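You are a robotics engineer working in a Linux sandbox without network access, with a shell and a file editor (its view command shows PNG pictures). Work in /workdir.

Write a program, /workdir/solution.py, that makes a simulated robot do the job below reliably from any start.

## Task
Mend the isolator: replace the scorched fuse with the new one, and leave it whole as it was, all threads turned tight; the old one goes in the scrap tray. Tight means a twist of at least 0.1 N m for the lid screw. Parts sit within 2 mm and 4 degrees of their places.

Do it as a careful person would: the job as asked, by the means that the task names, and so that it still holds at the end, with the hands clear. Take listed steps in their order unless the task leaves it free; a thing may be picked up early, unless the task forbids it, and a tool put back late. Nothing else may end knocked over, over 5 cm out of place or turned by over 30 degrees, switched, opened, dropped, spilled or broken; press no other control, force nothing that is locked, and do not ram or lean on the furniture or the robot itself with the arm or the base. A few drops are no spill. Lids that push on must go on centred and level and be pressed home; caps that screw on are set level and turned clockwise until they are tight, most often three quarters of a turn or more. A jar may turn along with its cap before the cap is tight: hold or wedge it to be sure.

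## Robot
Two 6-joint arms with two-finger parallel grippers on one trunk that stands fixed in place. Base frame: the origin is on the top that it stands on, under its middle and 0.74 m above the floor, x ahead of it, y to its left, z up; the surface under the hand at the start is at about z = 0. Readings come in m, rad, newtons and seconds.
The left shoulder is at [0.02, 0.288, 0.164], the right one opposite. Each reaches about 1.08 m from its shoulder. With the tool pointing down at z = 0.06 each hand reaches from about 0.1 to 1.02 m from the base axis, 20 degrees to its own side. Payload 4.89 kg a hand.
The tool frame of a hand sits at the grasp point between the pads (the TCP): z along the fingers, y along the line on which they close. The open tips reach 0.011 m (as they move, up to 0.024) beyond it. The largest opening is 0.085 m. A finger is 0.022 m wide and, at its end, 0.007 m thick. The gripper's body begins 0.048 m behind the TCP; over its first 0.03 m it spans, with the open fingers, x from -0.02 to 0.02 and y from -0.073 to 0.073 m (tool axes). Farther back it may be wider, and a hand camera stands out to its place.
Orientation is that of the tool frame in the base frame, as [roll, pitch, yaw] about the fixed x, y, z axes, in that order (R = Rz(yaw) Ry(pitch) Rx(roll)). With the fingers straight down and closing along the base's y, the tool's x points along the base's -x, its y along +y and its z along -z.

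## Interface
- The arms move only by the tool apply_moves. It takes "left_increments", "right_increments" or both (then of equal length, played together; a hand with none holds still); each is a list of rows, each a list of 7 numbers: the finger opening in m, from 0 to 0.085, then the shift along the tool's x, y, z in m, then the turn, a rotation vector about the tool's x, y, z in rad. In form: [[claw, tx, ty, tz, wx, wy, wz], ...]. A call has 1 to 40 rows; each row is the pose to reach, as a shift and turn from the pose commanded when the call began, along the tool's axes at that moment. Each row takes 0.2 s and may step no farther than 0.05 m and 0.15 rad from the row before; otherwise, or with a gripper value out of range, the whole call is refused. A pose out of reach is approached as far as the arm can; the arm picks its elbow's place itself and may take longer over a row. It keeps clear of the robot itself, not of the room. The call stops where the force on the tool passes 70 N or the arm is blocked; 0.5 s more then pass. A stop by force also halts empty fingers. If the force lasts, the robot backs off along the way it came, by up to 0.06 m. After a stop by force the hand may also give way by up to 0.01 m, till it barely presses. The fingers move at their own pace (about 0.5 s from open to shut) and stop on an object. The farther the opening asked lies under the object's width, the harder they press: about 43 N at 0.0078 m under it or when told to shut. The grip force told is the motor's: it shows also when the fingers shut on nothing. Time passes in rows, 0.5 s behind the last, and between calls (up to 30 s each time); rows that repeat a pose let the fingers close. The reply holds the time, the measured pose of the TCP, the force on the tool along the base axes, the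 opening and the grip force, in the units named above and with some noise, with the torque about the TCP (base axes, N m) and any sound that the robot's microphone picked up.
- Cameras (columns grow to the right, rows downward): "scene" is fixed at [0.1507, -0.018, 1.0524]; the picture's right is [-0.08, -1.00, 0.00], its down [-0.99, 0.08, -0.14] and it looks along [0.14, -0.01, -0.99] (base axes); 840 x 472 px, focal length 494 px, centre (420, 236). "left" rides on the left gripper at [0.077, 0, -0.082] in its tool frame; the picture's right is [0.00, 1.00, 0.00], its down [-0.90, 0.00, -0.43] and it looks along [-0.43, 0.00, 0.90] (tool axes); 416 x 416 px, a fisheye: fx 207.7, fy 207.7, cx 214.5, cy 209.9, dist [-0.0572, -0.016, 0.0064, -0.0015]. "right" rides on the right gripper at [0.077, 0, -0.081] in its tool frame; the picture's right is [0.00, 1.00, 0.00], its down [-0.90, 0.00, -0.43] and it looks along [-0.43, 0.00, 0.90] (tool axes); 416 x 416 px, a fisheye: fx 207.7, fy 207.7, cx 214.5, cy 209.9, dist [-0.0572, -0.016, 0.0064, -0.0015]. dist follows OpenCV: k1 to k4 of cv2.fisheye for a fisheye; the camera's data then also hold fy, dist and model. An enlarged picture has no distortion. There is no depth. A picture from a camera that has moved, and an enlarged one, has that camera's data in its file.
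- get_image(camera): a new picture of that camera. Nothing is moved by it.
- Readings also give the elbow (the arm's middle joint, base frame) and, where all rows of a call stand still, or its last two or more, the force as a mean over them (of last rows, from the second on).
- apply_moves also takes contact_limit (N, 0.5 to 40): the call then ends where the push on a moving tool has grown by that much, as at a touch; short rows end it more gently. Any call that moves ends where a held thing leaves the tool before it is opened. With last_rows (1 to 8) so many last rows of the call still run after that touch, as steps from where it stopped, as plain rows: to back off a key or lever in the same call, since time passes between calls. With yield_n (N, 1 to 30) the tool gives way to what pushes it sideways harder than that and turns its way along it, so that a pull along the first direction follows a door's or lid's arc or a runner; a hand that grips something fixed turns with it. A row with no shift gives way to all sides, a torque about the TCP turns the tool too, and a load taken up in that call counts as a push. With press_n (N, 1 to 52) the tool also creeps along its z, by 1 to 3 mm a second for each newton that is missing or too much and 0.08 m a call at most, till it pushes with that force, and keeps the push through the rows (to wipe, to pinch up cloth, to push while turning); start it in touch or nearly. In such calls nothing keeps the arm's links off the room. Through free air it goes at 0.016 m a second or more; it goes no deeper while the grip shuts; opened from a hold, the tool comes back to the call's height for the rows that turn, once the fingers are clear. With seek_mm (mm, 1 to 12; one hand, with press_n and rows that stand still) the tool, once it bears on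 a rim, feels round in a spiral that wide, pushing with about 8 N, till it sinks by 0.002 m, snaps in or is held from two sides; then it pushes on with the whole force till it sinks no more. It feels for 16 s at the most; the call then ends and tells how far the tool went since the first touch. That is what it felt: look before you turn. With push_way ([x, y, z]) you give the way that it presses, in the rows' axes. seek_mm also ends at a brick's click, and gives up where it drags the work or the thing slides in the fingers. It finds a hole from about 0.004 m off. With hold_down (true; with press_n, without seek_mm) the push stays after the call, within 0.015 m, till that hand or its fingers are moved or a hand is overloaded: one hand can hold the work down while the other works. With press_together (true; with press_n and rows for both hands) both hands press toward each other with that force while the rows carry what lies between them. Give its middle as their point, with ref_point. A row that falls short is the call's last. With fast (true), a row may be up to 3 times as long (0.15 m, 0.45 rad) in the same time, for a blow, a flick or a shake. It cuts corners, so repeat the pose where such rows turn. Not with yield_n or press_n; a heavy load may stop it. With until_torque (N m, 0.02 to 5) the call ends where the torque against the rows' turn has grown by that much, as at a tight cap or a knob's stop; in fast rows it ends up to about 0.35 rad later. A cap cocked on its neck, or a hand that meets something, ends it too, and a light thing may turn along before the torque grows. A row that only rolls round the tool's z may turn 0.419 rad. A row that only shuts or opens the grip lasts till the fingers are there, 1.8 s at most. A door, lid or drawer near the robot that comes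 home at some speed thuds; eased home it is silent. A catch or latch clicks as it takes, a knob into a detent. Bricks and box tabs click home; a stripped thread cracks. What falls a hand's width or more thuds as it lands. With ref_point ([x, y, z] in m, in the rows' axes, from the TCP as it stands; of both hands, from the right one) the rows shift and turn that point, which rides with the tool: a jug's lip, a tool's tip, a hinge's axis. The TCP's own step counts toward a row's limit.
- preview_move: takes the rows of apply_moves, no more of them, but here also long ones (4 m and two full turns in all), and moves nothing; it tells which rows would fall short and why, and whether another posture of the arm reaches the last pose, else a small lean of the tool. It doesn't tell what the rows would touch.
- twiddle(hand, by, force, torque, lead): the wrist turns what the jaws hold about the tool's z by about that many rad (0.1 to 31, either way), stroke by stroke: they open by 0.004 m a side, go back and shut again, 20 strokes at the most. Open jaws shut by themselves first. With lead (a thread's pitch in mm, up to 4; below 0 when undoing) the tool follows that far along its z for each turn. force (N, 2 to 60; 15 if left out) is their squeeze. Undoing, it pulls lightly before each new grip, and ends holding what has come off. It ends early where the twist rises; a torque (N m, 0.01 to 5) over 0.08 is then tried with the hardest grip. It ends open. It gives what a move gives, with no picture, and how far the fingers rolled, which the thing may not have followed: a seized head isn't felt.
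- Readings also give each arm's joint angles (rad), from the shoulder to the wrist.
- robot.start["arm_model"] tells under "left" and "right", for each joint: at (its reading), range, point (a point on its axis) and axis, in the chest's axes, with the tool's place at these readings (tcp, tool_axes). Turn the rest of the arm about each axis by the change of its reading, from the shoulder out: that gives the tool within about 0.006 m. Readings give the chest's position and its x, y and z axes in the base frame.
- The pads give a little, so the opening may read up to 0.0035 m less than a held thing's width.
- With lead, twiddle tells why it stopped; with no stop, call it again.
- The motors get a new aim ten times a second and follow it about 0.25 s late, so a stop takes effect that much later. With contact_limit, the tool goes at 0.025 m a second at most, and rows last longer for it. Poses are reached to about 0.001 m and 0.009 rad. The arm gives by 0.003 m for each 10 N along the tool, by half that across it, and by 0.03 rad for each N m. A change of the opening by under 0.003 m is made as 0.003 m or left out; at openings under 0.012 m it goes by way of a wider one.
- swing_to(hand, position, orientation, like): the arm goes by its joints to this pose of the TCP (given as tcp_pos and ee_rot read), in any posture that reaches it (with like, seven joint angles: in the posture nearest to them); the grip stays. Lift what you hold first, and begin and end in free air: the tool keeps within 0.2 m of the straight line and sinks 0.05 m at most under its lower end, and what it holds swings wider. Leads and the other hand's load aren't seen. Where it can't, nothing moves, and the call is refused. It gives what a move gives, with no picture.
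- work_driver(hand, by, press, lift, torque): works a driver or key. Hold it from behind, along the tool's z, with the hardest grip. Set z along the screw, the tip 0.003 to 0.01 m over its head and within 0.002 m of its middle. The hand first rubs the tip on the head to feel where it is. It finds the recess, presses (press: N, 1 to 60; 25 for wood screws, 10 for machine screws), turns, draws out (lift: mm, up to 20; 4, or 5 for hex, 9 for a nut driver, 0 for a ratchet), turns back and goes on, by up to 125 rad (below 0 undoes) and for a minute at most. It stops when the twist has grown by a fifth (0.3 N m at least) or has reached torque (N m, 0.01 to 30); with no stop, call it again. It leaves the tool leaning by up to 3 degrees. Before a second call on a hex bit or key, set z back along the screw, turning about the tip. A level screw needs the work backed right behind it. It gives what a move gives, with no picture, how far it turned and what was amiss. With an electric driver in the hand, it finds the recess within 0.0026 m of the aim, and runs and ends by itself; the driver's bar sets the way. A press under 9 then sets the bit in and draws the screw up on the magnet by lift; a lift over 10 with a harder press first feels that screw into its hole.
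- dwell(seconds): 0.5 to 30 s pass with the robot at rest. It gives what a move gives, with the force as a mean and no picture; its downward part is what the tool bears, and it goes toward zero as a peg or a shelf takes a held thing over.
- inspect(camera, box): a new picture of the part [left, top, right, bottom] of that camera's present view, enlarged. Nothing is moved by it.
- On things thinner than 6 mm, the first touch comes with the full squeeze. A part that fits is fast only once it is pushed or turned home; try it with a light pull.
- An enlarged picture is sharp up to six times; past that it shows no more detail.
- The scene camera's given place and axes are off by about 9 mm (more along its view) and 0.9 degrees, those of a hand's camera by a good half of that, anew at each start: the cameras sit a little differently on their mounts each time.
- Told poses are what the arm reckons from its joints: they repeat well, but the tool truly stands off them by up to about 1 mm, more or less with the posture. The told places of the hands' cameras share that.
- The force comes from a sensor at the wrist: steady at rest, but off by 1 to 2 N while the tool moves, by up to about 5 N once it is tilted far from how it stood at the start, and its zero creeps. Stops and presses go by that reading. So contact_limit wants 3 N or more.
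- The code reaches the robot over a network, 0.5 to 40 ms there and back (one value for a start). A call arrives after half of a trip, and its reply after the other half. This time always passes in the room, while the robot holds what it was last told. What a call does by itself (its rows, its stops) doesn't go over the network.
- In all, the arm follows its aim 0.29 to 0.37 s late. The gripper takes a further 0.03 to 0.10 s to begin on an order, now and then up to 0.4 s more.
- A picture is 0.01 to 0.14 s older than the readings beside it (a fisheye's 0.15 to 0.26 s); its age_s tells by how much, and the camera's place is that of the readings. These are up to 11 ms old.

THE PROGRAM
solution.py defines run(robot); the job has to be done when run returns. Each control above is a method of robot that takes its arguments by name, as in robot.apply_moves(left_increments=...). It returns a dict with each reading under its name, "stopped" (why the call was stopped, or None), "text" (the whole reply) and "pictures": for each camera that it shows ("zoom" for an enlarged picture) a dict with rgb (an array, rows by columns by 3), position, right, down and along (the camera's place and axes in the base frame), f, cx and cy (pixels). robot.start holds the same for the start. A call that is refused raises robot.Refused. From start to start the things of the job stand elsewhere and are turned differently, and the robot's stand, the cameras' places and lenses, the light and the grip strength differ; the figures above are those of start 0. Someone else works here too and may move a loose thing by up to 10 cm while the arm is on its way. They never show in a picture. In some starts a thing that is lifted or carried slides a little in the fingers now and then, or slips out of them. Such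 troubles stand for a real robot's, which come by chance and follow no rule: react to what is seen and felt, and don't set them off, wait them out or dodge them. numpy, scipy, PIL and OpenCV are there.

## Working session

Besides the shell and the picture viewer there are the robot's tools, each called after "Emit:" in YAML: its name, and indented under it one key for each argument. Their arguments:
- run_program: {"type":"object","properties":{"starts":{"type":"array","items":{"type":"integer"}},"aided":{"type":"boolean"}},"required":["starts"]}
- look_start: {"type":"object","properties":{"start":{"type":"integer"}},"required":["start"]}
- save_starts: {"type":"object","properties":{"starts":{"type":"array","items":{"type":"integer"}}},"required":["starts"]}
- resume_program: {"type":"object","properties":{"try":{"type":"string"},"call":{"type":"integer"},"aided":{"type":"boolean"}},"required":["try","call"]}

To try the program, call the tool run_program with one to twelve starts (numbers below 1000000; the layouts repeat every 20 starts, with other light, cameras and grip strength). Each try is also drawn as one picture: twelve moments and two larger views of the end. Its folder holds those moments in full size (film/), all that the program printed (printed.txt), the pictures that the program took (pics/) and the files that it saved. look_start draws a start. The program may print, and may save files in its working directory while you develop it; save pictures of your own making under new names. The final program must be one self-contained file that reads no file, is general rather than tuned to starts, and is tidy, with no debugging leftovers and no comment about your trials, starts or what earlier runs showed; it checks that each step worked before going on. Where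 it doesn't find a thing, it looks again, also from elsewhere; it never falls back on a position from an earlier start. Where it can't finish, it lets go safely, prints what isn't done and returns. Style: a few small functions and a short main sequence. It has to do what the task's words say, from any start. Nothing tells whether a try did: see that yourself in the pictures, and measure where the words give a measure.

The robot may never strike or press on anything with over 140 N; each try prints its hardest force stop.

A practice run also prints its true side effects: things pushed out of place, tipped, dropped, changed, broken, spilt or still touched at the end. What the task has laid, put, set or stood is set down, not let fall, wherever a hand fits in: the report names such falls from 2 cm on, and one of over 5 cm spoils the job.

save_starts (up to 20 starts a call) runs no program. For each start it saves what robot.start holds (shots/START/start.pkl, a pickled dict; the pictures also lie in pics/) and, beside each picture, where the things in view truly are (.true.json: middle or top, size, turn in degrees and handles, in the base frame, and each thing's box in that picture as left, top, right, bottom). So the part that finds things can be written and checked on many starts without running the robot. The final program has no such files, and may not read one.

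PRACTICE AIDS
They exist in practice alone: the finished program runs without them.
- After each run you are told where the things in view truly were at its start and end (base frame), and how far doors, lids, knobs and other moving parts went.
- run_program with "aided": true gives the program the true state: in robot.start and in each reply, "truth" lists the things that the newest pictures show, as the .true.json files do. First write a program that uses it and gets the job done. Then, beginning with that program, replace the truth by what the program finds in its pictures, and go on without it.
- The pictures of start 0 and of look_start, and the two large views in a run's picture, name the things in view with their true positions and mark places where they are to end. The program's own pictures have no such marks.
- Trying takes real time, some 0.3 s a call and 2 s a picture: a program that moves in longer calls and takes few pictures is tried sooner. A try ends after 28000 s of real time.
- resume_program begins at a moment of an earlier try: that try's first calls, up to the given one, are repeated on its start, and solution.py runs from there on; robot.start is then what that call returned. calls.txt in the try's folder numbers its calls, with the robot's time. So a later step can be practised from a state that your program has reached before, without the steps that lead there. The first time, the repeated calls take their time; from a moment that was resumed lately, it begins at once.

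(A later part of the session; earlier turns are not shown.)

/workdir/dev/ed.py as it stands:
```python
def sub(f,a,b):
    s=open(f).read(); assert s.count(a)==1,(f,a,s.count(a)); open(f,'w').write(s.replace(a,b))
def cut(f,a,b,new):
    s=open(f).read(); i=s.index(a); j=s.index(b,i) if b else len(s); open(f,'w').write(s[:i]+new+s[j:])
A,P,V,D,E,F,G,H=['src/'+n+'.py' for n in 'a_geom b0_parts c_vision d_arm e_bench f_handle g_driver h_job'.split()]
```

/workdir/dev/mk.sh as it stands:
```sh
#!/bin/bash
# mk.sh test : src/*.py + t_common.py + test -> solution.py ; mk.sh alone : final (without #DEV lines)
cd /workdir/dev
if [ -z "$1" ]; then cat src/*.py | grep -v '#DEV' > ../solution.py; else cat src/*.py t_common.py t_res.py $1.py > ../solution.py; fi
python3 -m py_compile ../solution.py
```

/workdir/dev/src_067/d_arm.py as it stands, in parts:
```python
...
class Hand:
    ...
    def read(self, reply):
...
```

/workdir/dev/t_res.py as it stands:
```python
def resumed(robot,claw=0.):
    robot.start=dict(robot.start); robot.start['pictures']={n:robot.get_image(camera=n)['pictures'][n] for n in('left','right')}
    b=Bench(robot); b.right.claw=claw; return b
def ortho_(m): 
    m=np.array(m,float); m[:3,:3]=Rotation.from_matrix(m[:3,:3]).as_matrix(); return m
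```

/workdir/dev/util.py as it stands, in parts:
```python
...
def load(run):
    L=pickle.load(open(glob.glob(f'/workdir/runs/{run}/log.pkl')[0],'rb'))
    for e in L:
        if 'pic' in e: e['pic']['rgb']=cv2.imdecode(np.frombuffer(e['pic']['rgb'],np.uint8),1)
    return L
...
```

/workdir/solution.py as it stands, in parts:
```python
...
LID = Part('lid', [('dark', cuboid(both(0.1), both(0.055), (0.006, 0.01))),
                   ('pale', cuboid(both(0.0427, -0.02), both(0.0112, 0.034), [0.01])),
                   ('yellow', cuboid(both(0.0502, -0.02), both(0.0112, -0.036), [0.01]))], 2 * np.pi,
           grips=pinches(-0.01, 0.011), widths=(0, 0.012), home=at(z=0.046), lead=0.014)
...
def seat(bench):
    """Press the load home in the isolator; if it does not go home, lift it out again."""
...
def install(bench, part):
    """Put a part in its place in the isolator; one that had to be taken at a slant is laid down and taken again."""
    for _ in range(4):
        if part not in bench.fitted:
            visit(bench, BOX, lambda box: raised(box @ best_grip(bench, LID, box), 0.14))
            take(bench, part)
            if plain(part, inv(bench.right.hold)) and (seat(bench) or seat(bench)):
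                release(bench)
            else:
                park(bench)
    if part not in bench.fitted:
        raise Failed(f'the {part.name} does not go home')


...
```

```bash
cd /workdir/dev; python3 - <<'E'
import glob,re
for f in sorted(glob.glob('/workdir/runs/068_*/out.txt')):
    L=open(f).read().splitlines()
    for i,l in enumerate(L):
        if 'astray' in l and 'forced' not in L[i-1]:
            print(f.split('/')[-2],i)
            j=max(k for k in range(i) if 'gauge' in L[k]); print(L[j])
            d=max(k for k in range(i) if L[k].startswith('   dip'))
            last=None
            for x in L[d:i+2]:
                x=re.sub(r"'[a-z ]+', |, None",'',x).replace(', ',',')
                if x!=last: print('  ',re.sub(' +',' ',x)[:170])
                last=x
E
```

```text
068_start3083 126
   gauge lid [0.25 0.19 0.34 0.19 0.28 0.13] [-0.1  1.9 -2. ]
    dip 1 [-0.2226 0.2724 6.7203]
    head 0.993 0.966
    T [([0.314,-0.068,0.068],-80.0,1),([0.298,0.02,0.06],-59.0,3),([0.33,-0.153,0.056],79.0,1)]
    head 0.997 0.61
    T [([0.314,-0.068,0.068],-80.0,1),([0.298,0.02,0.06],-59.0,3),([0.33,-0.153,0.056],79.0,1)]
    [231 t351] stopped in row 7 (right hand): CONTACT
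    eased -0.0 [-1.8 -0.9 8.2]
    stand [-0.65 0.25] 1.0
    T [([0.313,-0.065,0.059],-79.0,0),([0.298,0.021,0.053],-116.0,0),([0.33,-0.152,0.053],-169.0,0)]
    stand [ 3.65 -0.45] 0.95
    T [([0.313,-0.065,0.059],-79.0,0),([0.298,0.021,0.053],-116.0,0),([0.33,-0.152,0.053],-169.0,0)]
   !! astray
    T [([0.313,-0.065,0.059],-79.0,0),([0.298,0.021,0.053],-116.0,0),([0.33,-0.152,0.053],-169.0,0)]
068_start3083 351
   gauge lid [0.21 0.45 0.45 0.46 0.42 0.2 ] [ 0.7  1.7 -1.2]
    dip 2 [-0.0167 -0.5348 6.6614]
    head 0.96 0.939
    T [([0.314,-0.066,0.067],-80.0,2),([0.298,0.02,0.06],-131.0,2),([0.33,-0.153,0.054],146.0,2)]
    head 0.992 0.69
    T [([0.314,-0.066,0.067],-80.0,2),([0.298,0.02,0.06],-131.0,2),([0.33,-0.153,0.054],146.0,2)]
    [623 t833] stopped in row 7 (right hand): CONTACT
    eased -0.1 [-1.1 -1. 8. ]
    stand [ 0.25 -0.35] 1.0
    T [([0.314,-0.066,0.059],-79.0,0),([0.298,0.02,0.053],-131.0,0),([0.33,-0.153,0.053],146.0,0)]
    stand [ 4.85 -0.15] 0.97
    T [([0.314,-0.066,0.059],-79.0,0),([0.298,0.02,0.053],-131.0,0),([0.33,-0.153,0.053],146.0,0)]
   !! astray
    T [([0.314,-0.066,0.059],-79.0,0),([0.298,0.02,0.053],-131.0,0),([0.33,-0.153,0.053],146.0,0)]
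068_start3230 117
   gauge lid [0.04 0.54 0.52 0.54 0.51 0.27] [ 2.6  0.2 -0. ]
    dip 0 [-0.4558 0.4565 6.9977]
    head 0.997 0.338
    T [([0.237,-0.09,0.066],-71.0,1),([0.208,-0.007,0.057],97.0,1),([0.266,-0.173,0.054],-153.0,1)]
    head 0.996 0.974
    T [([0.237,-0.09,0.066],-71.0,1),([0.208,-0.007,0.057],97.0,1),([0.266,-0.173,0.054],-153.0,1)]
    [231 t361] stopped in row 6 (right hand): CONTACT
    eased 0.1 [-1.2 -2.1 9.1]
    stand [4.55 0.35] 0.99
    T [([0.237,-0.09,0.059],-71.0,0),([0.208,-0.007,0.053],98.0,0),([0.266,-0.173,0.053],-153.0,0)]
   !! astray
    T [([0.237,-0.09,0.059],-71.0,0),([0.208,-0.007,0.053],98.0,0),([0.266,-0.173,0.053],-153.0,0)]
068_start3230 707
   gauge lid [0.46 0.5  0.45 0.44 0.39 0.24] [-0.  -1.5  0. ]
    dip 0 [0.08 0.1455 7.0187]
    head 0.983 0.51
    T [([0.236,-0.092,0.064],-71.0,1),([0.207,-0.008,0.056],119.0,1),([0.265,-0.174,0.053],154.0,0)]
    head 0.997 0.975
    T [([0.236,-0.092,0.064],-71.0,1),([0.207,-0.008,0.056],119.0,1),([0.265,-0.174,0.053],154.0,0)]
    [1306 t1851] stopped in row 5 (right hand): CONTACT
    eased 0.1 [-0.1 0.9 8.5]
    stand [5.65 0.25] 0.99
    T [([0.237,-0.09,0.059],-71.0,0),([0.208,-0.007,0.053],100.0,0),([0.265,-0.174,0.053],154.0,0)]
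   !! astray
    T [([0.237,-0.09,0.059],-71.0,0),([0.208,-0.007,0.053],100.0,0),([0.265,-0.174,0.053],154.0,0)]
068_start411 289
   gauge lid [0.56 0.81 0.8  0.79 0.74 0.56] [0.4 0.1 0.9]
    dip 0 [-0.0139 0.5672 6.487 ]
    head 0.997 0.966
    T [([0.243,-0.101,0.065],-59.0,0),([0.198,-0.026,0.055],174.0,0),([0.288,-0.177,0.055],72.0,0)]
    head 0.999 0.285
    T [([0.243,-0.101,0.065],-59.0,0),([0.198,-0.026,0.055],174.0,0),([0.288,-0.177,0.055],72.0,0)]
    [530 t766] stopped in row 4 (right hand): CONTACT
    eased 3.7 [ 0.1 -3.1 8.2]
   !! astray
    T [([0.245,-0.101,0.063],-58.0,2),([0.199,-0.026,0.053],173.0,0),([0.293,-0.174,0.059],11.0,33)]
068_start411 675
   gauge lid [0.09 0.84 0.82 0.82 0.79 0.59] [-0.9  0.3  1. ]
    dip 0 [-0.1938 0.2281 6.5759]
    head 0.999 0.962
    T [([0.243,-0.102,0.065],-59.0,0),([0.198,-0.026,0.055],-149.0,0),([0.287,-0.178,0.055],13.0,0)]
    head 0.998 0.252
    T [([0.243,-0.102,0.065],-59.0,0),([0.198,-0.026,0.055],-149.0,0),([0.287,-0.178,0.055],13.0,0)]
    [1205 t1677] stopped in row 4 (right hand): CONTACT
    eased 3.0 [ 1. -3.4 8.3]
   !! astray
    T [([0.243,-0.102,0.059],-59.0,0),([0.198,-0.026,0.053],-149.0,0),([0.288,-0.178,0.053],12.0,0)]
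068_start504 135
   gauge lid [0.31 0.75 0.72 0.72 0.7  0.55] [ 0.6 -0.5  0. ]
    dip 2 [ 0.8058 -0.0209 6.9466]
    head 0.985 0.522
    T [([0.177,-0.167,0.065],-103.0,1),([0.196,-0.081,0.056],37.0,1),([0.156,-0.252,0.054],59.0,1)]
    head 0.997 0.96
    T [([0.177,-0.167,0.065],-103.0,1),([0.196,-0.081,0.056],37.0,1),([0.156,-0.252,0.054],59.0,1)]
    [259 t396] stopped in row 6 (right hand): CONTACT
    eased -0.3 [-2.4 -2. 9.1]
    stand [ 3.65 -0.35] 0.96
    T [([0.175,-0.167,0.059],-103.0,0),([0.195,-0.081,0.053],38.0,0),([0.156,-0.252,0.053],59.0,0)]
   !! astray
    T [([0.175,-0.167,0.059],-103.0,0),([0.195,-0.081,0.053],38.0,0),([0.156,-0.252,0.053],59.0,0)]
068_start6126 310
   gauge lid [0.   0.35 0.32 0.34 0.31 0.1 ] [-2.7  4.4 -0.9]
    dip 0 [-0.1253 0.0286 6.897 ]
    head 0.968 0.954
    T [([0.162,-0.147,0.069],-103.0,3),([0.18,-0.06,0.064],-177.0,3),([0.141,-0.231,0.055],31.0,2)]
    head 0.97 0.161
    T [([0.162,-0.147,0.069],-103.0,3),([0.18,-0.06,0.064],-177.0,3),([0.141,-0.231,0.055],31.0,2)]
    [558 t738] stopped in row 8 (right hand): CONTACT
    eased 0.0 [-1.8 -2.4 6.3]
    stand [ 0.05 -0.05] 0.99
    T [([0.16,-0.145,0.059],-103.0,0),([0.179,-0.06,0.053],-142.0,0),([0.14,-0.231,0.053],31.0,0)]
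    stand [-7.05 -7.05] 0.71
    T [([0.16,-0.145,0.059],-103.0,0),([0.179,-0.06,0.053],-142.0,0),([0.14,-0.231,0.053],31.0,0)]
   !! astray
    T [([0.16,-0.145,0.059],-103.0,0),([0.179,-0.06,0.053],-142.0,0),([0.14,-0.231,0.053],31.0,0)]
068_start6126 461
   gauge lid [0.91 0.77 0.74 0.75 0.72 0.53] [ 0. -0.  0.]
    dip 2 [-0.3843 -0.442 7.2402]
    head 0.993 0.99
    T [([0.16,-0.146,0.066],-103.0,4),([0.178,-0.06,0.061],-129.0,4),([0.141,-0.232,0.053],28.0,0)]
    head 0.998 0.6
    T [([0.16,-0.146,0.066],-103.0,4),([0.178,-0.06,0.061],-129.0,4),([0.141,-0.232,0.053],28.0,0)]
    [827 t1078] stopped in row 6 (right hand): CONTACT
    eased 0.1 [-1.7 -3.6 9.9]
    stand [0.55 0.05] 1.0
    T [([0.16,-0.146,0.059],-102.0,0),([0.179,-0.06,0.053],-127.0,0),([0.141,-0.232,0.053],28.0,0)]
    stand [5.25 0.95] 0.93
    T [([0.16,-0.146,0.059],-102.0,0),([0.179,-0.06,0.053],-127.0,0),([0.141,-0.232,0.053],28.0,0)]
   !! astray
    T [([0.16,-0.146,0.059],-102.0,0),([0.179,-0.06,0.053],-127.0,0),([0.141,-0.232,0.053],28.0,0)]
```

```bash
cd /workdir/dev; PYTHONPATH=. python3 - <<'E'
from ed import *
sub(H,'''    """Put a part in its place in the isolator; one that had to be taken at a slant is laid down and taken again."""
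''','''    """Put a part in its place; one that is held at a slant or does not go home is laid down and taken again."""
    tries_per_grip = 1 if part is LID else 2
''')
sub(H,"(seat(bench) or seat(bench))","any(seat(bench) for _ in range(tries_per_grip))")
sub(H,'''    tries_per_grip = 1 if part is LID else 2
    for _ in range(4):''','''    tries_per_grip = 1 if part is LID else 2
    for _ in range(5):''')
E
./mk.sh; cp ../solution.py final_069.py; rm -rf src_069; cp -r src src_069; wc -l ../solution.py; awk 'length>120' ../solution.py; python3 -m pyflakes ../solution.py 2>&1 | head; diff final_065.py ../solution.py | grep '^>' | cut -c3-
```

```text
1498 ../solution.py
python3.13: No module named pyflakes
        self.claw, self.tare = 0.085, 0.
FINGERTIPS = (0.011, 0, 0.024), (-0.011, 0, 0.024)
def hover(bench, place, lead):
    """Bring the load close over a place; False if it meets something on the way down."""
    if hand.touch(raised(place, lead + 0.008) @ inv(hand.hold), 5, 0.003):
        return False
    hand.settle(raised(place, lead + 0.004) @ inv(hand.hold), hand.hold[:3, 3])
    return True


def lower(bench, place, lead=0.01):
    """Bring the load down on a place until it touches; gives how far above the place it is."""
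    hand = bench.right
    if hover(bench, place, lead):
        hand.touch(raised(place, -0.008) @ inv(hand.hold), 4)
def stayed_upright(before, after):
    """Whether a screw's head has gone straight down."""
    (old, old_head), (new, head) = before, after
    views = new.flattened(head, 0.014), old.flattened(old_head, 0.007)
    match = cv2.matchTemplate(*(cv2.GaussianBlur(view, (0, 0), 12) for view in views), cv2.TM_CCOEFF_NORMED)
    return norm(np.array(cv2.minMaxLoc(match)[3]) / len(match) - 0.5) < 0.25


    """Dip the lid until both screws sink into their bosses, and give their pictures; one that misses is pushed up."""
        over, *dips = (at(*nudge, height) @ place @ inv(hand.hold) for height in (0.018, 0.0098, 0.0068))
        heads = screw_heads(hand, hand.held)
        for dip in dips:
            hand.touch(dip, 5)
            before, heads = heads, screw_heads(hand, hand.held)
            if not all(still_hangs(*views, 0.96 - 0.003 * attempt) for views in zip(before, heads)):
                break
        else:
            return heads
    return []
def ease_lid_home(bench, place):
    """Let the lid centre itself on its screws between loosened fingers, and press it on; False if it is not home."""
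    hand = bench.right
    heads = hover(bench, place, LID.lead) and enter_screws(hand, place)
    if not heads:
        return False
    screws_landed = raised(hand.held, place[2, 3] + 0.0035 - hand.held[2, 3])
    hand.jaws(0.017)
    hand.touch(raised(hand.pose, -0.025), 4)
    hand.press(8)
    height = carry(hand.pose, FINGERTIPS)[:, 2].min() - LID_TOP
    hand.slide(raised(hand.pose, 0.0015), rest=1)
    if height < 0.0012 and all(map(stayed_upright, heads, screw_heads(hand, screws_landed))):
        return True
    hand.hold = inv(hand.pose) @ raised(place, height)
    hand.jaws(0)
    return False
def push_home(bench, place):
    hand, part = bench.right, bench.right.load
    hand.heard = ''
    if not -0.005 < lower(bench, place, part.lead) < part.lead + 0.002:
        return False
    """Bring the load home in the isolator; if it does not go home, lift it out again."""
    if (ease_lid_home if part is LID else push_home)(bench, place):
    """Put a part in its place; one that is held at a slant or does not go home is laid down and taken again."""
    tries_per_grip = 1 if part is LID else 2
    for _ in range(5):
            if plain(part, inv(bench.right.hold)) and any(seat(bench) for _ in range(tries_per_grip)):
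```

Emit:
run_program:
  starts: [6210,6231,6252,6273,6294,6315,6336,6357,6378,6399]

```text
start 6210: the program ran to its end; ended at 630 s after 401 calls; force stops 0; side effects: none; picture: runs/069_start6210/film.png
truly, at the start (base frame, m): isolator middle [0.231, -0.092, 0.026], turned -71.0 degrees; isolator lid middle [0.237, -0.09, 0.059], turned -71.0 degrees; new fuse middle [0.446, -0.255, 0.011], turned -97.0 degrees; lid screw middle [0.208, -0.007, 0.049], turned -71.0 degrees; lid screw middle [0.266, -0.173, 0.049], turned -71.0 degrees; orange service plug middle [0.253, -0.135, 0.057], turned -71.0 degrees; scrap top [0.32, 0.135, 0.004], turned -88.0 degrees; leaflet middle [0.652, -0.007, 0.133], turned -87.0 degrees; return tags bin middle [0.695, 0.41, 0.04], turned -88.0 degrees; fuse rest middle [0.35, -0.305, 0.009], turned -87.0 degrees; electric cross screwdriver middle [0.238, -0.466, 0.159], turned -109.0 degrees; way bar (green end pushed in: it drives in; red: o middle [0.234, -0.464, 0.108], slid to 0.005 (shut -0.005, open 0.005); scrap tray middle [0.32, 0.135, 0.011], turned -88.0 degrees
truly, at the end (base frame, m): isolator middle [0.231, -0.092, 0.026], turned -71.0 degrees; isolator lid middle [0.237, -0.09, 0.059], turned -71.0 degrees; new fuse middle [0.227, -0.062, 0.027], turned -71.0 degrees; lid screw middle [0.208, -0.007, 0.049], turned 4.0 degrees; lid screw middle [0.266, -0.173, 0.049], turned 53.0 degrees; orange service plug middle [0.253, -0.136, 0.057], turned -71.0 degrees; scorched fuse middle [0.319, 0.136, 0.015], turned -88.0 degrees; scrap top [0.32, 0.135, 0.004], turned -88.0 degrees; electric cross screwdriver middle [0.239, -0.468, 0.159], turned -109.0 degrees; way bar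 (green end pushed in: it drives in; red: o middle [0.234, -0.466, 0.109], slid to 0.005 (shut -0.005, open 0.005); fuse rest middle [0.35, -0.305, 0.009], turned -87.0 degrees; screw stand middle [0.265, -0.305, 0.009], turned -92.0 degrees; tool block middle [0.238, -0.467, 0.035], turned -109.0 degrees
truly, parts that move: way bar (green end pushed in: it drives in; red: o slides from -5 (shut) to 5 (open) mm: 5 at the start, -5 to 5 on the way, 5 at the end; electric cross screwdriver shaft turns from 0 (shut) to 360 (open) degrees: -0 at the start, -0 to 6543.4 on the way, 3344.6 at the end
The isolator is mended.

start 6231: the program ran to its end; ended at 729 s after 449 calls; force stops 0; side effects: none; picture: runs/069_start6231/film.png
truly, at the start (base frame, m): isolator middle [0.238, -0.105, 0.026], turned -59.0 degrees; isolator lid middle [0.244, -0.102, 0.059], turned -59.0 degrees; new fuse middle [0.448, -0.35, 0.011], turned 66.0 degrees; lid screw middle [0.199, -0.026, 0.049], turned -59.0 degrees; lid screw middle [0.288, -0.177, 0.049], turned -59.0 degrees; orange service plug middle [0.268, -0.143, 0.057], turned -59.0 degrees; scrap top [0.32, 0.135, 0.004], turned -88.0 degrees; electric cross screwdriver middle [0.27, -0.485, 0.159], turned -91.0 degrees; leaflet middle [0.629, -0.151, 0.133], turned -99.0 degrees; fuse rest middle [0.35, -0.305, 0.009], turned -87.0 degrees; way bar (green end pushed in: it drives in; red: o middle [0.266, -0.485, 0.108], slid to 0.005 (shut -0.005, open 0.005); scrap tray middle [0.32, 0.135, 0.011], turned -88.0 degrees; electric cross screwdriver shaft middle [0.271, -0.485, 0.055], turned to -0.0 degrees (shut 0.0, open 360.0); screw stand middle [0.265, -0.305, 0.009], turned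 -92.0 degrees; tool block middle [0.271, -0.485, 0.035], turned -91.0 degrees
truly, at the end (base frame, m): isolator middle [0.238, -0.105, 0.026], turned -59.0 degrees; isolator lid middle [0.244, -0.102, 0.059], turned -59.0 degrees; new fuse middle [0.229, -0.076, 0.027], turned 121.0 degrees; lid screw middle [0.199, -0.026, 0.049], turned 121.0 degrees; lid screw middle [0.288, -0.177, 0.049], turned 145.0 degrees; orange service plug middle [0.268, -0.143, 0.057], turned -59.0 degrees; scorched fuse middle [0.32, 0.137, 0.015], turned -88.0 degrees; scrap top [0.32, 0.135, 0.004], turned -88.0 degrees; electric cross screwdriver middle [0.271, -0.481, 0.159], turned -91.0 degrees; way bar (green end pushed in: it drives in; red: o middle [0.266, -0.482, 0.108], slid to 0.005 (shut -0.005, open 0.005); fuse rest middle [0.35, -0.305, 0.009], turned -87.0 degrees; screw stand middle [0.265, -0.305, 0.009], turned -92.0 degrees; tool block middle [0.271, -0.484, 0.035], turned -91.0 degrees; leaflet middle [0.629, -0.151, 0.133], turned -99.0 degrees
truly, parts that move: way bar (green end pushed in: it drives in; red: o slides from -5 (shut) to 5 (open) mm: 5 at the start, -5 to 5 on the way, 5 at the end; electric cross screwdriver shaft turns from 0 (shut) to 360 (open) degrees: -0 at the start, -0 to 6067.1 on the way, 2896.7 at the end
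The isolator is mended.

start 6252: the program ran to its end; ended at 642 s after 405 calls; force stops 0; side effects: none; picture: runs/069_start6252/film.png
truly, at the start (base frame, m): isolator middle [0.426, -0.039, 0.026], turned -110.0 degrees; isolator lid middle [0.432, -0.041, 0.059], turned -110.0 degrees; new fuse middle [0.373, -0.189, 0.011], turned 30.0 degrees; lid screw middle [0.463, 0.041, 0.049], turned -110.0 degrees; lid screw middle [0.402, -0.124, 0.049], turned -110.0 degrees; orange service plug middle [0.416, -0.086, 0.057], turned -110.0 degrees; scrap top [0.37, 0.185, 0.004], turned -88.0 degrees; leaflet middle [0.688, -0.122, 0.133], turned -90.0 degrees; return tags bin middle [0.745, 0.46, 0.04], turned -88.0 degrees; fuse rest middle [0.409, -0.295, 0.009], turned -68.0 degrees; screw stand middle [0.315, -0.255, 0.009], turned -92.0 degrees; scrap tray middle [0.37, 0.185, 0.011], turned -88.0 degrees; electric cross screwdriver middle [0.244, -0.431, 0.159], turned -114.0 degrees; way bar (green end pushed in: it drives in; red: o middle [0.24, -0.429, 0.108], slid to 0.005 (shut -0.005, open 0.005)
truly, at the end (base frame, m): isolator middle [0.426, -0.039, 0.026], turned -110.0 degrees; isolator lid middle [0.433, -0.042, 0.059], turned -110.0 degrees; lid screw middle [0.463, 0.041, 0.049], turned 146.0 degrees; lid screw middle [0.402, -0.124, 0.049], turned -98.0 degrees; orange service plug middle [0.416, -0.086, 0.057], turned -110.0 degrees; scorched fuse middle [0.37, 0.187, 0.015], turned -88.0 degrees; scrap top [0.37, 0.185, 0.004], turned -88.0 degrees; electric cross screwdriver middle [0.244, -0.433, 0.159], turned -114.0 degrees; way bar (green end pushed in: it drives in; red: o middle [0.24, -0.431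, 0.108], slid to 0.005 (shut -0.005, open 0.005); fuse rest middle [0.409, -0.295, 0.009], turned -68.0 degrees; screw stand middle [0.315, -0.255, 0.009], turned -92.0 degrees; tool block middle [0.245, -0.432, 0.035], turned -114.0 degrees
truly, parts that move: way bar (green end pushed in: it drives in; red: o slides from -5 (shut) to 5 (open) mm: 5 at the start, -5 to 5 on the way, 5 at the end; electric cross screwdriver shaft turns from 0 (shut) to 360 (open) degrees: -0 at the start, -0 to 5967.4 on the way, 2809.4 at the end
The isolator is mended.

start 6273: the program ran to its end; ended at 650 s after 432 calls; force stops 0; side effects: none; picture: runs/069_start6273/film.png
truly, at the start (base frame, m): isolator middle [0.182, -0.08, 0.026], turned -93.0 degrees; isolator lid middle [0.189, -0.08, 0.059], turned -93.0 degrees; new fuse middle [0.314, -0.2, 0.011], turned -4.0 degrees; lid screw middle [0.194, 0.008, 0.049], turned -93.0 degrees; lid screw middle [0.183, -0.168, 0.049], turned -93.0 degrees; orange service plug middle [0.186, -0.128, 0.057], turned -93.0 degrees; scrap top [0.32, 0.135, 0.004], turned -88.0 degrees; electric cross screwdriver middle [0.375, -0.461, 0.159], turned -52.0 degrees; way bar (green end pushed in: it drives in; red: o middle [0.372, -0.464, 0.108], slid to 0.005 (shut -0.005, open 0.005); electric cross screwdriver shaft middle [0.376, -0.461, 0.055], turned to -0.0 degrees (shut 0.0, open 360.0); tool block middle [0.376, -0.46, 0.035], turned -52.0 degrees; leaflet middle [0.641, -0.149, 0.133], turned -88.0 degrees; scrap tray middle [0.32, 0.135, 0.011], turned -88.0 degrees; fuse rest middle [0.35, -0.305, 0.009], turned -87.0 degrees; return tags bin middle [0.695, 0.41, 0.04], turned -88.0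 degrees
truly, at the end (base frame, m): isolator middle [0.182, -0.08, 0.026], turned -94.0 degrees; isolator lid middle [0.188, -0.08, 0.059], turned -94.0 degrees; new fuse middle [0.19, -0.051, 0.027], turned 86.0 degrees; lid screw middle [0.194, 0.007, 0.049], turned 115.0 degrees; lid screw middle [0.183, -0.169, 0.049], turned 91.0 degrees; orange service plug middle [0.185, -0.129, 0.057], turned -94.0 degrees; scorched fuse middle [0.32, 0.136, 0.015], turned -88.0 degrees; scrap top [0.32, 0.135, 0.004], turned -88.0 degrees; electric cross screwdriver middle [0.375, -0.461, 0.159], turned -52.0 degrees; way bar (green end pushed in: it drives in; red: o middle [0.371, -0.464, 0.108], slid to 0.005 (shut -0.005, open 0.005); electric cross screwdriver shaft middle [0.375, -0.461, 0.055], turned to 2609.1 degrees (shut 0.0, open 360.0); fuse rest middle [0.35, -0.305, 0.009], turned -87.0 degrees; tool block middle [0.375, -0.46, 0.035], turned -52.0 degrees; screw stand middle [0.265, -0.305, 0.009], turned -92.0 degrees; leaflet middle [0.641, -0.149, 0.133], turned -88.0 degrees
truly, parts that move: way bar (green end pushed in: it drives in; red: o slides from -5 (shut) to 5 (open) mm: 5 at the start, -5 to 5 on the way, 5 at the end; electric cross screwdriver shaft turns from 0 (shut) to 360 (open) degrees: -0 at the start, -0 to 5764.8 on the way, 2609.1 at the end
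The isolator is mended.

start 6294: the program ran to its end; ended at 675 s after 436 calls; force stops 0; side effects: none; picture: runs/069_start6294/film.png
truly, at the start (base frame, m): isolator middle [0.313, -0.091, 0.026], turned -88.0 degrees; isolator lid middle [0.319, -0.09, 0.059], turned -88.0 degrees; lid screw middle [0.317, -0.002, 0.049], turned -88.0 degrees; lid screw middle [0.321, -0.178, 0.049], turned -88.0 degrees; orange service plug middle [0.32, -0.138, 0.057], turned -88.0 degrees; scrap top [0.32, 0.135, 0.004], turned -88.0 degrees; leaflet middle [0.527, -0.136, 0.133], turned -94.0 degrees; return tags bin middle [0.695, 0.41, 0.04], turned -88.0 degrees; fuse rest middle [0.35, -0.305, 0.009], turned -87.0 degrees; scrap tray middle [0.32, 0.135, 0.011], turned -88.0 degrees; electric cross screwdriver middle [0.248, -0.468, 0.159], turned -84.0 degrees; screw stand middle [0.265, -0.305, 0.009], turned -92.0 degrees; tool block middle [0.249, -0.468, 0.035], turned -84.0 degrees
truly, at the end (base frame, m): isolator middle [0.312, -0.09, 0.026], turned -88.0 degrees; isolator lid middle [0.319, -0.091, 0.059], turned -88.0 degrees; lid screw middle [0.316, -0.002, 0.049], turned 154.0 degrees; lid screw middle [0.321, -0.178, 0.049], turned 120.0 degrees; orange service plug middle [0.32, -0.138, 0.057], turned -88.0 degrees; scorched fuse middle [0.32, 0.136, 0.015], turned -88.0 degrees; scrap top [0.32, 0.135, 0.004], turned -88.0 degrees; electric cross screwdriver middle [0.25, -0.468, 0.159], turned -83.0 degrees; leaflet middle [0.527, -0.136, 0.133], turned -94.0 degrees; fuse rest middle [0.35, -0.305, 0.009], turned -87.0 degrees; screw stand middle [0.265, -0.305, 0.009], turned -92.0 degrees; tool block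 middle [0.249, -0.468, 0.035], turned -84.0 degrees
truly, parts that move: way bar (green end pushed in: it drives in; red: o slides from -5 (shut) to 5 (open) mm: 5 at the start, -5 to 5 on the way, 5 at the end; electric cross screwdriver shaft turns from 0 (shut) to 360 (open) degrees: -0 at the start, -0 to 6108.2 on the way, 2979.5 at the end
The isolator is mended.

start 6315: the program ran to its end; ended at 676 s after 424 calls; force stops 0; side effects: none; picture: runs/069_start6315/film.png
truly, at the start (base frame, m): isolator middle [0.354, -0.095, 0.026], turned -108.0 degrees; isolator lid middle [0.36, -0.097, 0.059], turned -108.0 degrees; new fuse middle [0.422, -0.352, 0.011], turned -177.0 degrees; lid screw middle [0.387, -0.013, 0.049], turned -108.0 degrees; lid screw middle [0.333, -0.181, 0.049], turned -108.0 degrees; orange service plug middle [0.345, -0.143, 0.057], turned -108.0 degrees; scrap top [0.32, 0.135, 0.004], turned -88.0 degrees; electric cross screwdriver middle [0.421, -0.46, 0.159], turned -77.0 degrees; way bar (green end pushed in: it drives in; red: o middle [0.416, -0.461, 0.108], slid to 0.005 (shut -0.005, open 0.005); scrap tray middle [0.32, 0.135, 0.011], turned -88.0 degrees; leaflet middle [0.598, -0.131, 0.133], turned -97.0 degrees; tool block middle [0.422, -0.46, 0.035], turned -77.0 degrees; fuse rest middle [0.35, -0.305, 0.009], turned -87.0 degrees; return tags bin middle [0.695, 0.41, 0.04], turned -88.0 degrees; screw stand middle [0.265, -0.305, 0.009], turned -92.0 degrees
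truly, at the end (base frame, m): isolator middle [0.354, -0.095, 0.026], turned -108.0 degrees; isolator lid middle [0.36, -0.097, 0.059], turned -108.0 degrees; new fuse middle [0.369, -0.068, 0.027], turned 72.0 degrees; lid screw middle [0.387, -0.013, 0.049], turned 154.0 degrees; lid screw middle [0.333, -0.181, 0.049], turned 125.0 degrees; orange service plug middle [0.345, -0.143, 0.057], turned -108.0 degrees; scorched fuse middle [0.32, 0.136, 0.015], turned -88.0 degrees; scrap top [0.32, 0.135, 0.004], turned -88.0 degrees; electric cross screwdriver middle [0.42, -0.458, 0.159], turned -77.0 degrees; way bar (green end pushed in: it drives in; red: o middle [0.416, -0.46, 0.108], slid to 0.005 (shut -0.005, open 0.005); fuse rest middle [0.35, -0.305, 0.009], turned -87.0 degrees; tool block middle [0.421, -0.46, 0.035], turned -77.0 degrees; screw stand middle [0.265, -0.305, 0.009], turned -92.0 degrees; leaflet middle [0.598, -0.131, 0.133], turned -97.0 degrees
truly, parts that move: way bar (green end pushed in: it drives in; red: o slides from -5 (shut) to 5 (open) mm: 5 at the start, -5 to 5 on the way, 5 at the end; electric cross screwdriver shaft turns from 0 (shut) to 360 (open) degrees: -0 at the start, -0 to 5880.1 on the way, 2711.4 at the end
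The isolator is mended.

start 6336: the program ran to its end; ended at 708 s after 441 calls; force stops 0; side effects: none; picture: runs/069_start6336/film.png
truly, at the start (base frame, m): isolator middle [0.269, -0.114, 0.026], turned -105.0 degrees; isolator lid middle [0.275, -0.115, 0.059], turned -105.0 degrees; new fuse middle [0.101, -0.041, 0.011], turned -80.0 degrees; lid screw middle [0.298, -0.03, 0.049], turned -105.0 degrees; lid screw middle [0.253, -0.2, 0.049], turned -105.0 degrees; orange service plug middle [0.263, -0.162, 0.057], turned -105.0 degrees; scrap top [0.22, 0.135, 0.004], turned -88.0 degrees; leaflet middle [0.528, -0.07, 0.133], turned -90.0 degrees; tool block middle [0.212, -0.454, 0.035], turned -109.0 degrees
truly, at the end (base frame, m): isolator middle [0.269, -0.114, 0.026], turned -105.0 degrees; isolator lid middle [0.275, -0.115, 0.059], turned -105.0 degrees; lid screw middle [0.297, -0.03, 0.049], turned -6.0 degrees; lid screw middle [0.253, -0.2, 0.049], turned 92.0 degrees; orange service plug middle [0.263, -0.162, 0.057], turned -105.0 degrees; scorched fuse middle [0.22, 0.136, 0.015], turned -88.0 degrees; scrap top [0.22, 0.135, 0.004], turned -88.0 degrees; electric cross screwdriver middle [0.209, -0.454, 0.159], turned -109.0 degrees; way bar (green end pushed in: it drives in; red: o middle [0.205, -0.452, 0.108], slid to 0.005 (shut -0.005, open 0.005); fuse rest middle [0.25, -0.305, 0.009], turned -87.0 degrees; leaflet middle [0.528, -0.07, 0.133], turned -90.0 degrees; tool block middle [0.212, -0.453, 0.035], turned -109.0 degrees; return tags bin middle [0.595, 0.41, 0.04], turned -88.0 degrees; screw stand middle [0.165, -0.305, 0.009], turned -92.0 degrees
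truly, parts that move: way bar (green end pushed in: it drives in; red: o slides from -5 (shut) to 5 (open) mm: 5 at the start, -5 to 5 on the way, 5 at the end; electric cross screwdriver shaft turns from 0 (shut) to 360 (open) degrees: -0 at the start, -115.9 to 6063.9 on the way, 2907.4 at the end
The isolator is mended.

start 6357: the program ran to its end; ended at 687 s after 432 calls; force stops 0; side effects: none; picture: runs/069_start6357/film.png
truly, at the start (base frame, m): isolator middle [0.176, -0.079, 0.026], turned -102.0 degrees; isolator lid middle [0.183, -0.081, 0.059], turned -102.0 degrees; new fuse middle [0.498, -0.3, 0.011], turned -158.0 degrees; lid screw middle [0.2, 0.006, 0.049], turned -102.0 degrees; orange service plug middle [0.173, -0.128, 0.057], turned -102.0 degrees; scrap top [0.407, 0.022, 0.004], turned -176.0 degrees; leaflet middle [0.665, 0.02, 0.133], turned -91.0 degrees; electric cross screwdriver middle [0.351, -0.413, 0.159], turned -91.0 degrees; way bar (green end pushed in: it drives in; red: o middle [0.347, -0.413, 0.108], slid to 0.005 (shut -0.005, open 0.005); tool block middle [0.352, -0.413, 0.035], turned -91.0 degrees; scrap tray middle [0.407, 0.022, 0.011], turned -176.0 degrees; fuse rest middle [0.4, -0.255, 0.009], turned -87.0 degrees; screw stand middle [0.315, -0.255, 0.009], turned -92.0 degrees
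truly, at the end (base frame, m): isolator middle [0.176, -0.079, 0.026], turned -102.0 degrees; isolator lid middle [0.182, -0.08, 0.059], turned -102.0 degrees; new fuse middle [0.189, -0.051, 0.027], turned -102.0 degrees; lid screw middle [0.2, 0.005, 0.049], turned -159.0 degrees; lid screw middle [0.165, -0.167, 0.049], turned 97.0 degrees; orange service plug middle [0.173, -0.128, 0.057], turned -102.0 degrees; scorched fuse middle [0.409, 0.022, 0.015], turned -176.0 degrees; scrap top [0.407, 0.022, 0.004], turned -176.0 degrees; electric cross screwdriver middle [0.349, -0.416, 0.159], turned -92.0 degrees; tool block middle [0.352, -0.413, 0.035], turned -91.0 degrees; fuse rest middle [0.4, -0.255, 0.009], turned -87.0 degrees; screw stand middle [0.315, -0.255, 0.009], turned -92.0 degrees
truly, parts that move: way bar (green end pushed in: it drives in; red: o slides from -5 (shut) to 5 (open) mm: 5 at the start, -5 to 5 on the way, 5 at the end; electric cross screwdriver shaft turns from 0 (shut) to 360 (open) degrees: -0 at the start, -59.2 to 5325.9 on the way, 2186.4 at the end
The isolator is mended.

start 6378: the program ran to its end; ended at 661 s after 424 calls; force stops 0; side effects: none; picture: runs/069_start6378/film.png
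truly, at the start (base frame, m): isolator middle [0.262, -0.072, 0.026], turned -89.0 degrees; isolator lid middle [0.268, -0.072, 0.059], turned -89.0 degrees; new fuse middle [0.465, -0.016, 0.011], turned 27.0 degrees; lid screw middle [0.267, 0.016, 0.049], turned -89.0 degrees; lid screw middle [0.269, -0.16, 0.049], turned -89.0 degrees; orange service plug middle [0.269, -0.12, 0.057], turned -89.0 degrees; scrap top [0.37, 0.185, 0.004], turned -88.0 degrees; leaflet middle [0.644, 0.038, 0.133], turned -80.0 degrees; electric cross screwdriver middle [0.371, -0.43, 0.159], turned -92.0 degrees; way bar (green end pushed in: it drives in; red: o middle [0.367, -0.43, 0.108], slid to 0.005 (shut -0.005, open 0.005); scrap tray middle [0.37, 0.185, 0.011], turned -88.0 degrees; electric cross screwdriver shaft middle [0.372, -0.43, 0.055], turned to -0.0 degrees (shut 0.0, open 360.0); tool block middle [0.372, -0.431, 0.035], turned -92.0 degrees; fuse rest middle [0.4, -0.255, 0.009], turned -87.0 degrees
truly, at the end (base frame, m): isolator middle [0.262, -0.072, 0.026], turned -89.0 degrees; isolator lid middle [0.269, -0.072, 0.059], turned -89.0 degrees; new fuse middle [0.268, -0.042, 0.027], turned 91.0 degrees; lid screw middle [0.267, 0.016, 0.049], turned 60.0 degrees; lid screw middle [0.269, -0.16, 0.049], turned -25.0 degrees; orange service plug middle [0.269, -0.12, 0.057], turned -89.0 degrees; scorched fuse middle [0.37, 0.186, 0.015], turned -88.0 degrees; scrap top [0.37, 0.185, 0.004], turned -88.0 degrees; electric cross screwdriver middle [0.372, -0.433, 0.159], turned -92.0 degrees; way bar (green end pushed in: it drives in; red: o middle [0.367, -0.432, 0.109], slid to 0.005 (shut -0.005, open 0.005); electric cross screwdriver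 shaft middle [0.372, -0.431, 0.055], turned to 2318.0 degrees (shut 0.0, open 360.0); tool block middle [0.372, -0.43, 0.035], turned -92.0 degrees; fuse rest middle [0.4, -0.255, 0.009], turned -87.0 degrees; screw stand middle [0.315, -0.255, 0.009], turned -92.0 degrees
truly, parts that move: way bar (green end pushed in: it drives in; red: o slides from -5 (shut) to 5 (open) mm: 5 at the start, -5 to 5 on the way, 5 at the end; electric cross screwdriver shaft turns from 0 (shut) to 360 (open) degrees: -0 at the start, -0 to 5486.5 on the way, 2318 at the end
The isolator is mended.

start 6399: the program ran to its end; ended at 728 s after 431 calls; force stops 0; side effects: none; picture: runs/069_start6399/film.png
truly, at the start (base frame, m): isolator middle [0.251, -0.098, 0.026], turned -111.0 degrees; isolator lid middle [0.258, -0.101, 0.059], turned -111.0 degrees; new fuse middle [0.059, -0.172, 0.011], turned 172.0 degrees; lid screw middle [0.289, -0.018, 0.049], turned -111.0 degrees; lid screw middle [0.226, -0.183, 0.049], turned -111.0 degrees; orange service plug middle [0.241, -0.145, 0.057], turned -111.0 degrees; scrap top [0.22, 0.135, 0.004], turned -88.0 degrees; leaflet middle [0.518, 0.001, 0.133], turned -80.0 degrees; return tags bin middle [0.595, 0.41, 0.04], turned -88.0 degrees
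truly, at the end (base frame, m): isolator middle [0.251, -0.098, 0.026], turned -111.0 degrees; isolator lid middle [0.257, -0.101, 0.059], turned -111.0 degrees; lid screw middle [0.289, -0.018, 0.049], turned 68.0 degrees; lid screw middle [0.226, -0.183, 0.049], turned 115.0 degrees; orange service plug middle [0.241, -0.145, 0.057], turned -111.0 degrees; scorched fuse middle [0.22, 0.135, 0.015], turned -88.0 degrees; scrap top [0.22, 0.135, 0.004], turned -88.0 degrees; electric cross screwdriver middle [0.253, -0.456, 0.159], turned -118.0 degrees; way bar (green end pushed in: it drives in; red: o middle [0.249, -0.454, 0.108], slid to 0.005 (shut -0.005, open 0.005); fuse rest middle [0.25, -0.305, 0.009], turned -87.0 degrees; tool block middle [0.254, -0.457, 0.035], turned -118.0 degrees; return tags bin middle [0.595, 0.41, 0.04], turned -88.0 degrees; screw stand middle [0.165, -0.305, 0.009], turned -92.0 degrees; leaflet middle [0.518, 0.001, 0.133], turned -80.0 degrees
truly, parts that move: way bar (green end pushed in: it drives in; red: o slides from -5 (shut) to 5 (open) mm: 5 at the start, -5 to 5 on the way, 5 at the end; electric cross screwdriver shaft turns from 0 (shut) to 360 (open) degrees: -0 at the start, -93.7 to 5704.8 on the way, 2551.5 at the end
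The isolator is mended.
```

```bash
cd /workdir/dev; cat > chk.py <<'E'
import cv2,numpy as np,sys,glob,json
ims=[]
for d in sorted(glob.glob(f'/workdir/runs/{sys.argv[1]}_*')):
    fs=sorted(glob.glob(d+'/pics/*_zoom.json'),key=lambda f:int(f.split('/')[-1].split('_')[0]))
    J=[json.load(open(f)) for f in fs]
    hi=[(f,j) for f,j in zip(fs,J) if abs(j['position'][2]-0.302)<0.004 and j['along'][2]<-0.88]
    last=np.array(hi[-1][1]['position'])
    hi=[f for f,j in hi if np.linalg.norm(np.array(j['position'])-last)<0.17][-3:-1]
    col=[cv2.resize(cv2.imread(f[:-4]+'png'),(250,250),interpolation=cv2.INTER_AREA) for f in hi]
    cv2.putText(col[0],d[-4:],(5,20),0,0.6,(0,255,255),2); ims.append(np.vstack(col))
n=(len(ims)+1)//2
while len(ims)%n: ims.append(0*ims[0])
cv2.imwrite('/workdir/pics/m.png',np.vstack([np.hstack(ims[i:i+n]) for i in range(0,len(ims),n)]))
E
python3 chk.py 069
```

```text
Traceback (most recent call last):
  File "/workdir/dev/chk.py", line 7, in <module>
    last=np.array(hi[-1][1]['position'])
                  ~~^^^^
IndexError: list index out of range
```

View /workdir/pics/m.png

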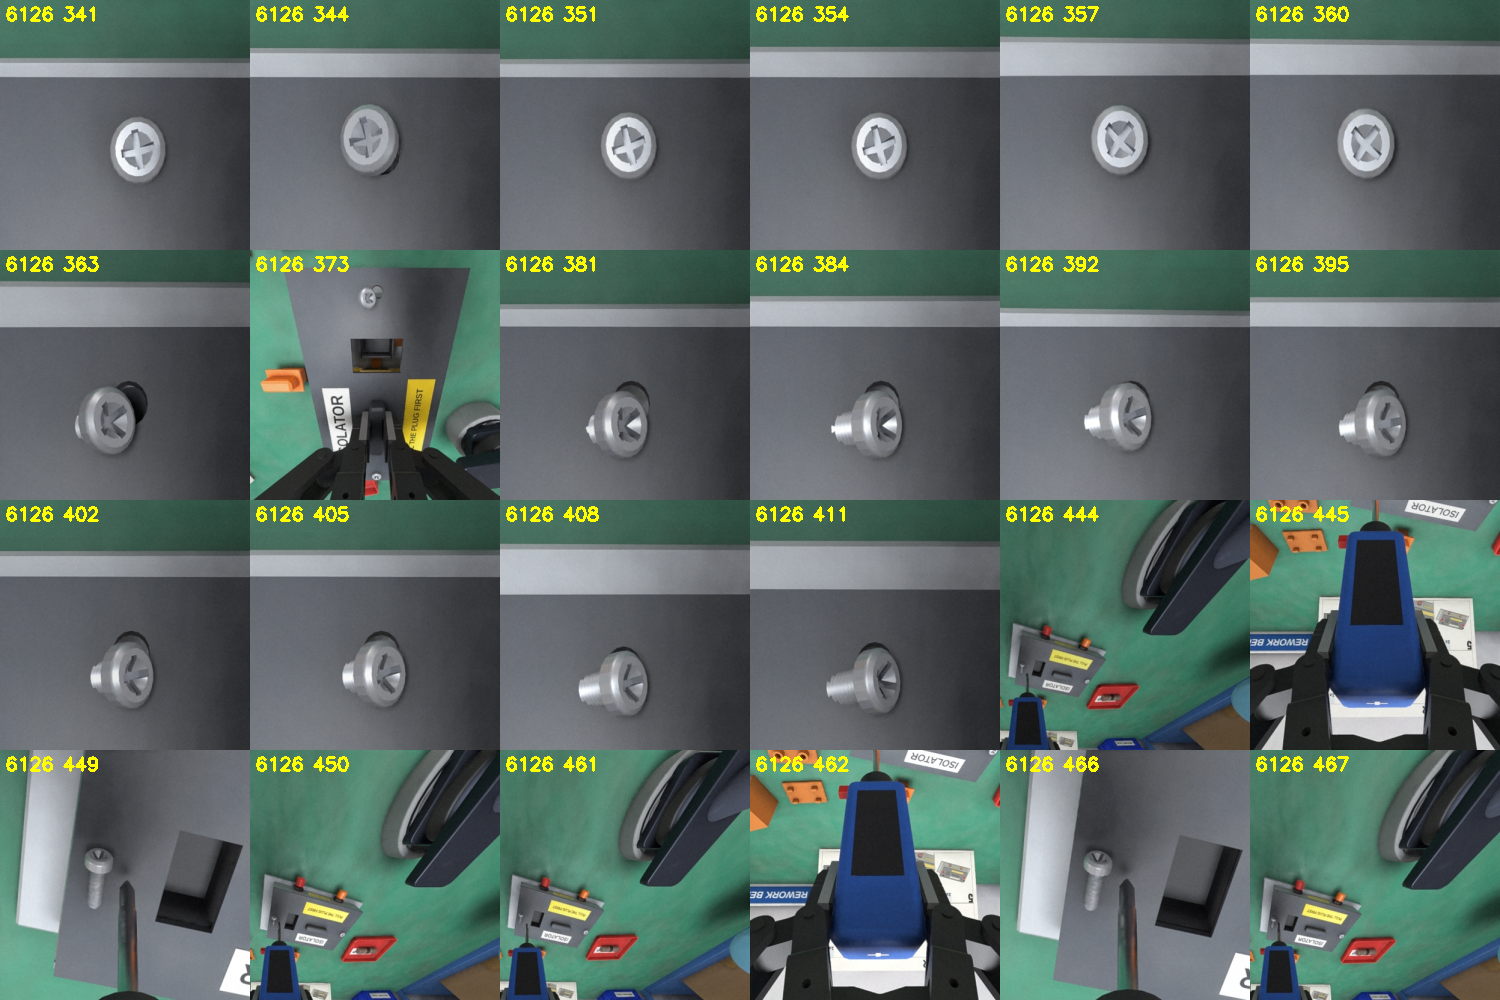

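```bash
cd /workdir/dev; python3 - <<'E'
s=open('chk.py').read()
s=s.replace("abs(j['position'][2]-0.302)<0.004 and j['along'][2]<-0.88","abs(j['position'][2]-0.302)<0.016 and j['along'][2]<-0.88")
s=s.replace("    last=np.array(hi[-1][1]['position'])\n","    print(d[-4:],[(f.split('/')[-1][:3],round(j['position'][2],3)) for f,j in hi][-7:])\n    last=np.array(hi[-1][1]['position'])\n")
s=s.replace("if np.linalg.norm(np.array(j['position'])-last)<0.17]","if np.linalg.norm(np.array(j['position'])-last)<0.17 and abs(j['position'][2]-last[2])<0.003]")
open('chk.py','w').write(s)
E
python3 chk.py 069 | head -3
```

```text
6210 []Traceback (most recent call last):
  File "/workdir/dev/chk.py", line 8, in <module>
    last=np.array(hi[-1][1]['position'])
                  ~~^^^^
IndexError: list index out of range
```

```bash
cd /workdir/dev; python3 - <<'E'
import glob,json
fs=sorted(glob.glob('/workdir/runs/069_start6210/pics/*_zoom.json'))
print([(f.split('/')[-1][:3],round(json.load(open(f))['position'][2],3)) for f in fs if json.load(open(f))['position'][2]>0.26][-28:]); print(open(fs[-4]).read()[:400].replace('\n',''))
E
```

```text
[('089', 0.367), ('104', 0.319), ('105', 0.319), ('109', 0.295), ('110', 0.295), ('125', 0.32), ('126', 0.32), ('130', 0.296), ('131', 0.296), ('147', 0.335), ('148', 0.335), ('153', 0.31), ('154', 0.31), ('162', 0.273), ('340', 0.339), ('354', 0.367), ('367', 0.317), ('368', 0.317), ('372', 0.294), ('373', 0.294), ('387', 0.32), ('388', 0.32), ('392', 0.295), ('393', 0.295), ('408', 0.334), ('409', 0.334), ('413', 0.309), ('414', 0.309)]
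{"position": [0.2604, -0.1513, 0.2558], "right": [-0.9465, -0.3226, -0.0036], "down": [-0.2936, 0.8564, 0.4249], "along": [-0.134, 0.4032, -0.9053], "f": 354.1, "cx": 203.7, "cy": 283.4, "age_s": 0.166}
```

```bash
cd /workdir/dev; python3 - <<'E'
import glob,json
fs=sorted(glob.glob('/workdir/runs/069_start6210/pics/*_zoom.json'))
print([(f.split('/')[-1][:3],json.load(open(f))['position'][2],round(json.load(open(f))['f'])) for f in fs if 225<int(f.split('/')[-1][:3])<320])
E
```

```text
[('235', 0.2405, 619), ('237', 0.1701, 626), ('248', 0.2558, 272), ('250', 0.2183, 1024), ('257', 0.107, 633), ('262', 0.1859, 633), ('274', 0.2561, 274), ('277', 0.2174, 810), ('282', 0.1072, 378), ('286', 0.1999, 378), ('298', 0.2564, 274), ('300', 0.2253, 382), ('308', 0.1152, 244), ('312', 0.2252, 244)]
```

```bash
cd /workdir/dev; cat > chk.py <<'E'
import cv2,numpy as np,sys,glob,json
ims=[]
for d in sorted(glob.glob(f'/workdir/runs/{sys.argv[1]}_*')):
    fs=sorted(glob.glob(d+'/pics/*_zoom.json'),key=lambda f:int(f.split('/')[-1].split('_')[0]))
    hi=[f for f in fs for j in [json.load(open(f))] if abs(j['position'][2]-0.256)<0.014 and j['f']<340][-3:-1]
    col=[cv2.resize(cv2.imread(f[:-4]+'png'),(220,220),interpolation=cv2.INTER_AREA) for f in hi]
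    cv2.putText(col[0],d[-4:],(5,20),0,0.6,(0,255,255),2); ims.append(np.vstack(col))
n=(len(ims)+1)//2
while len(ims)%n: ims.append(0*ims[0])
cv2.imwrite('/workdir/pics/chk.png',np.vstack([np.hstack(ims[i:i+n]) for i in range(0,len(ims),n)]))
E
python3 chk.py 069
```

```text
(no output)
```

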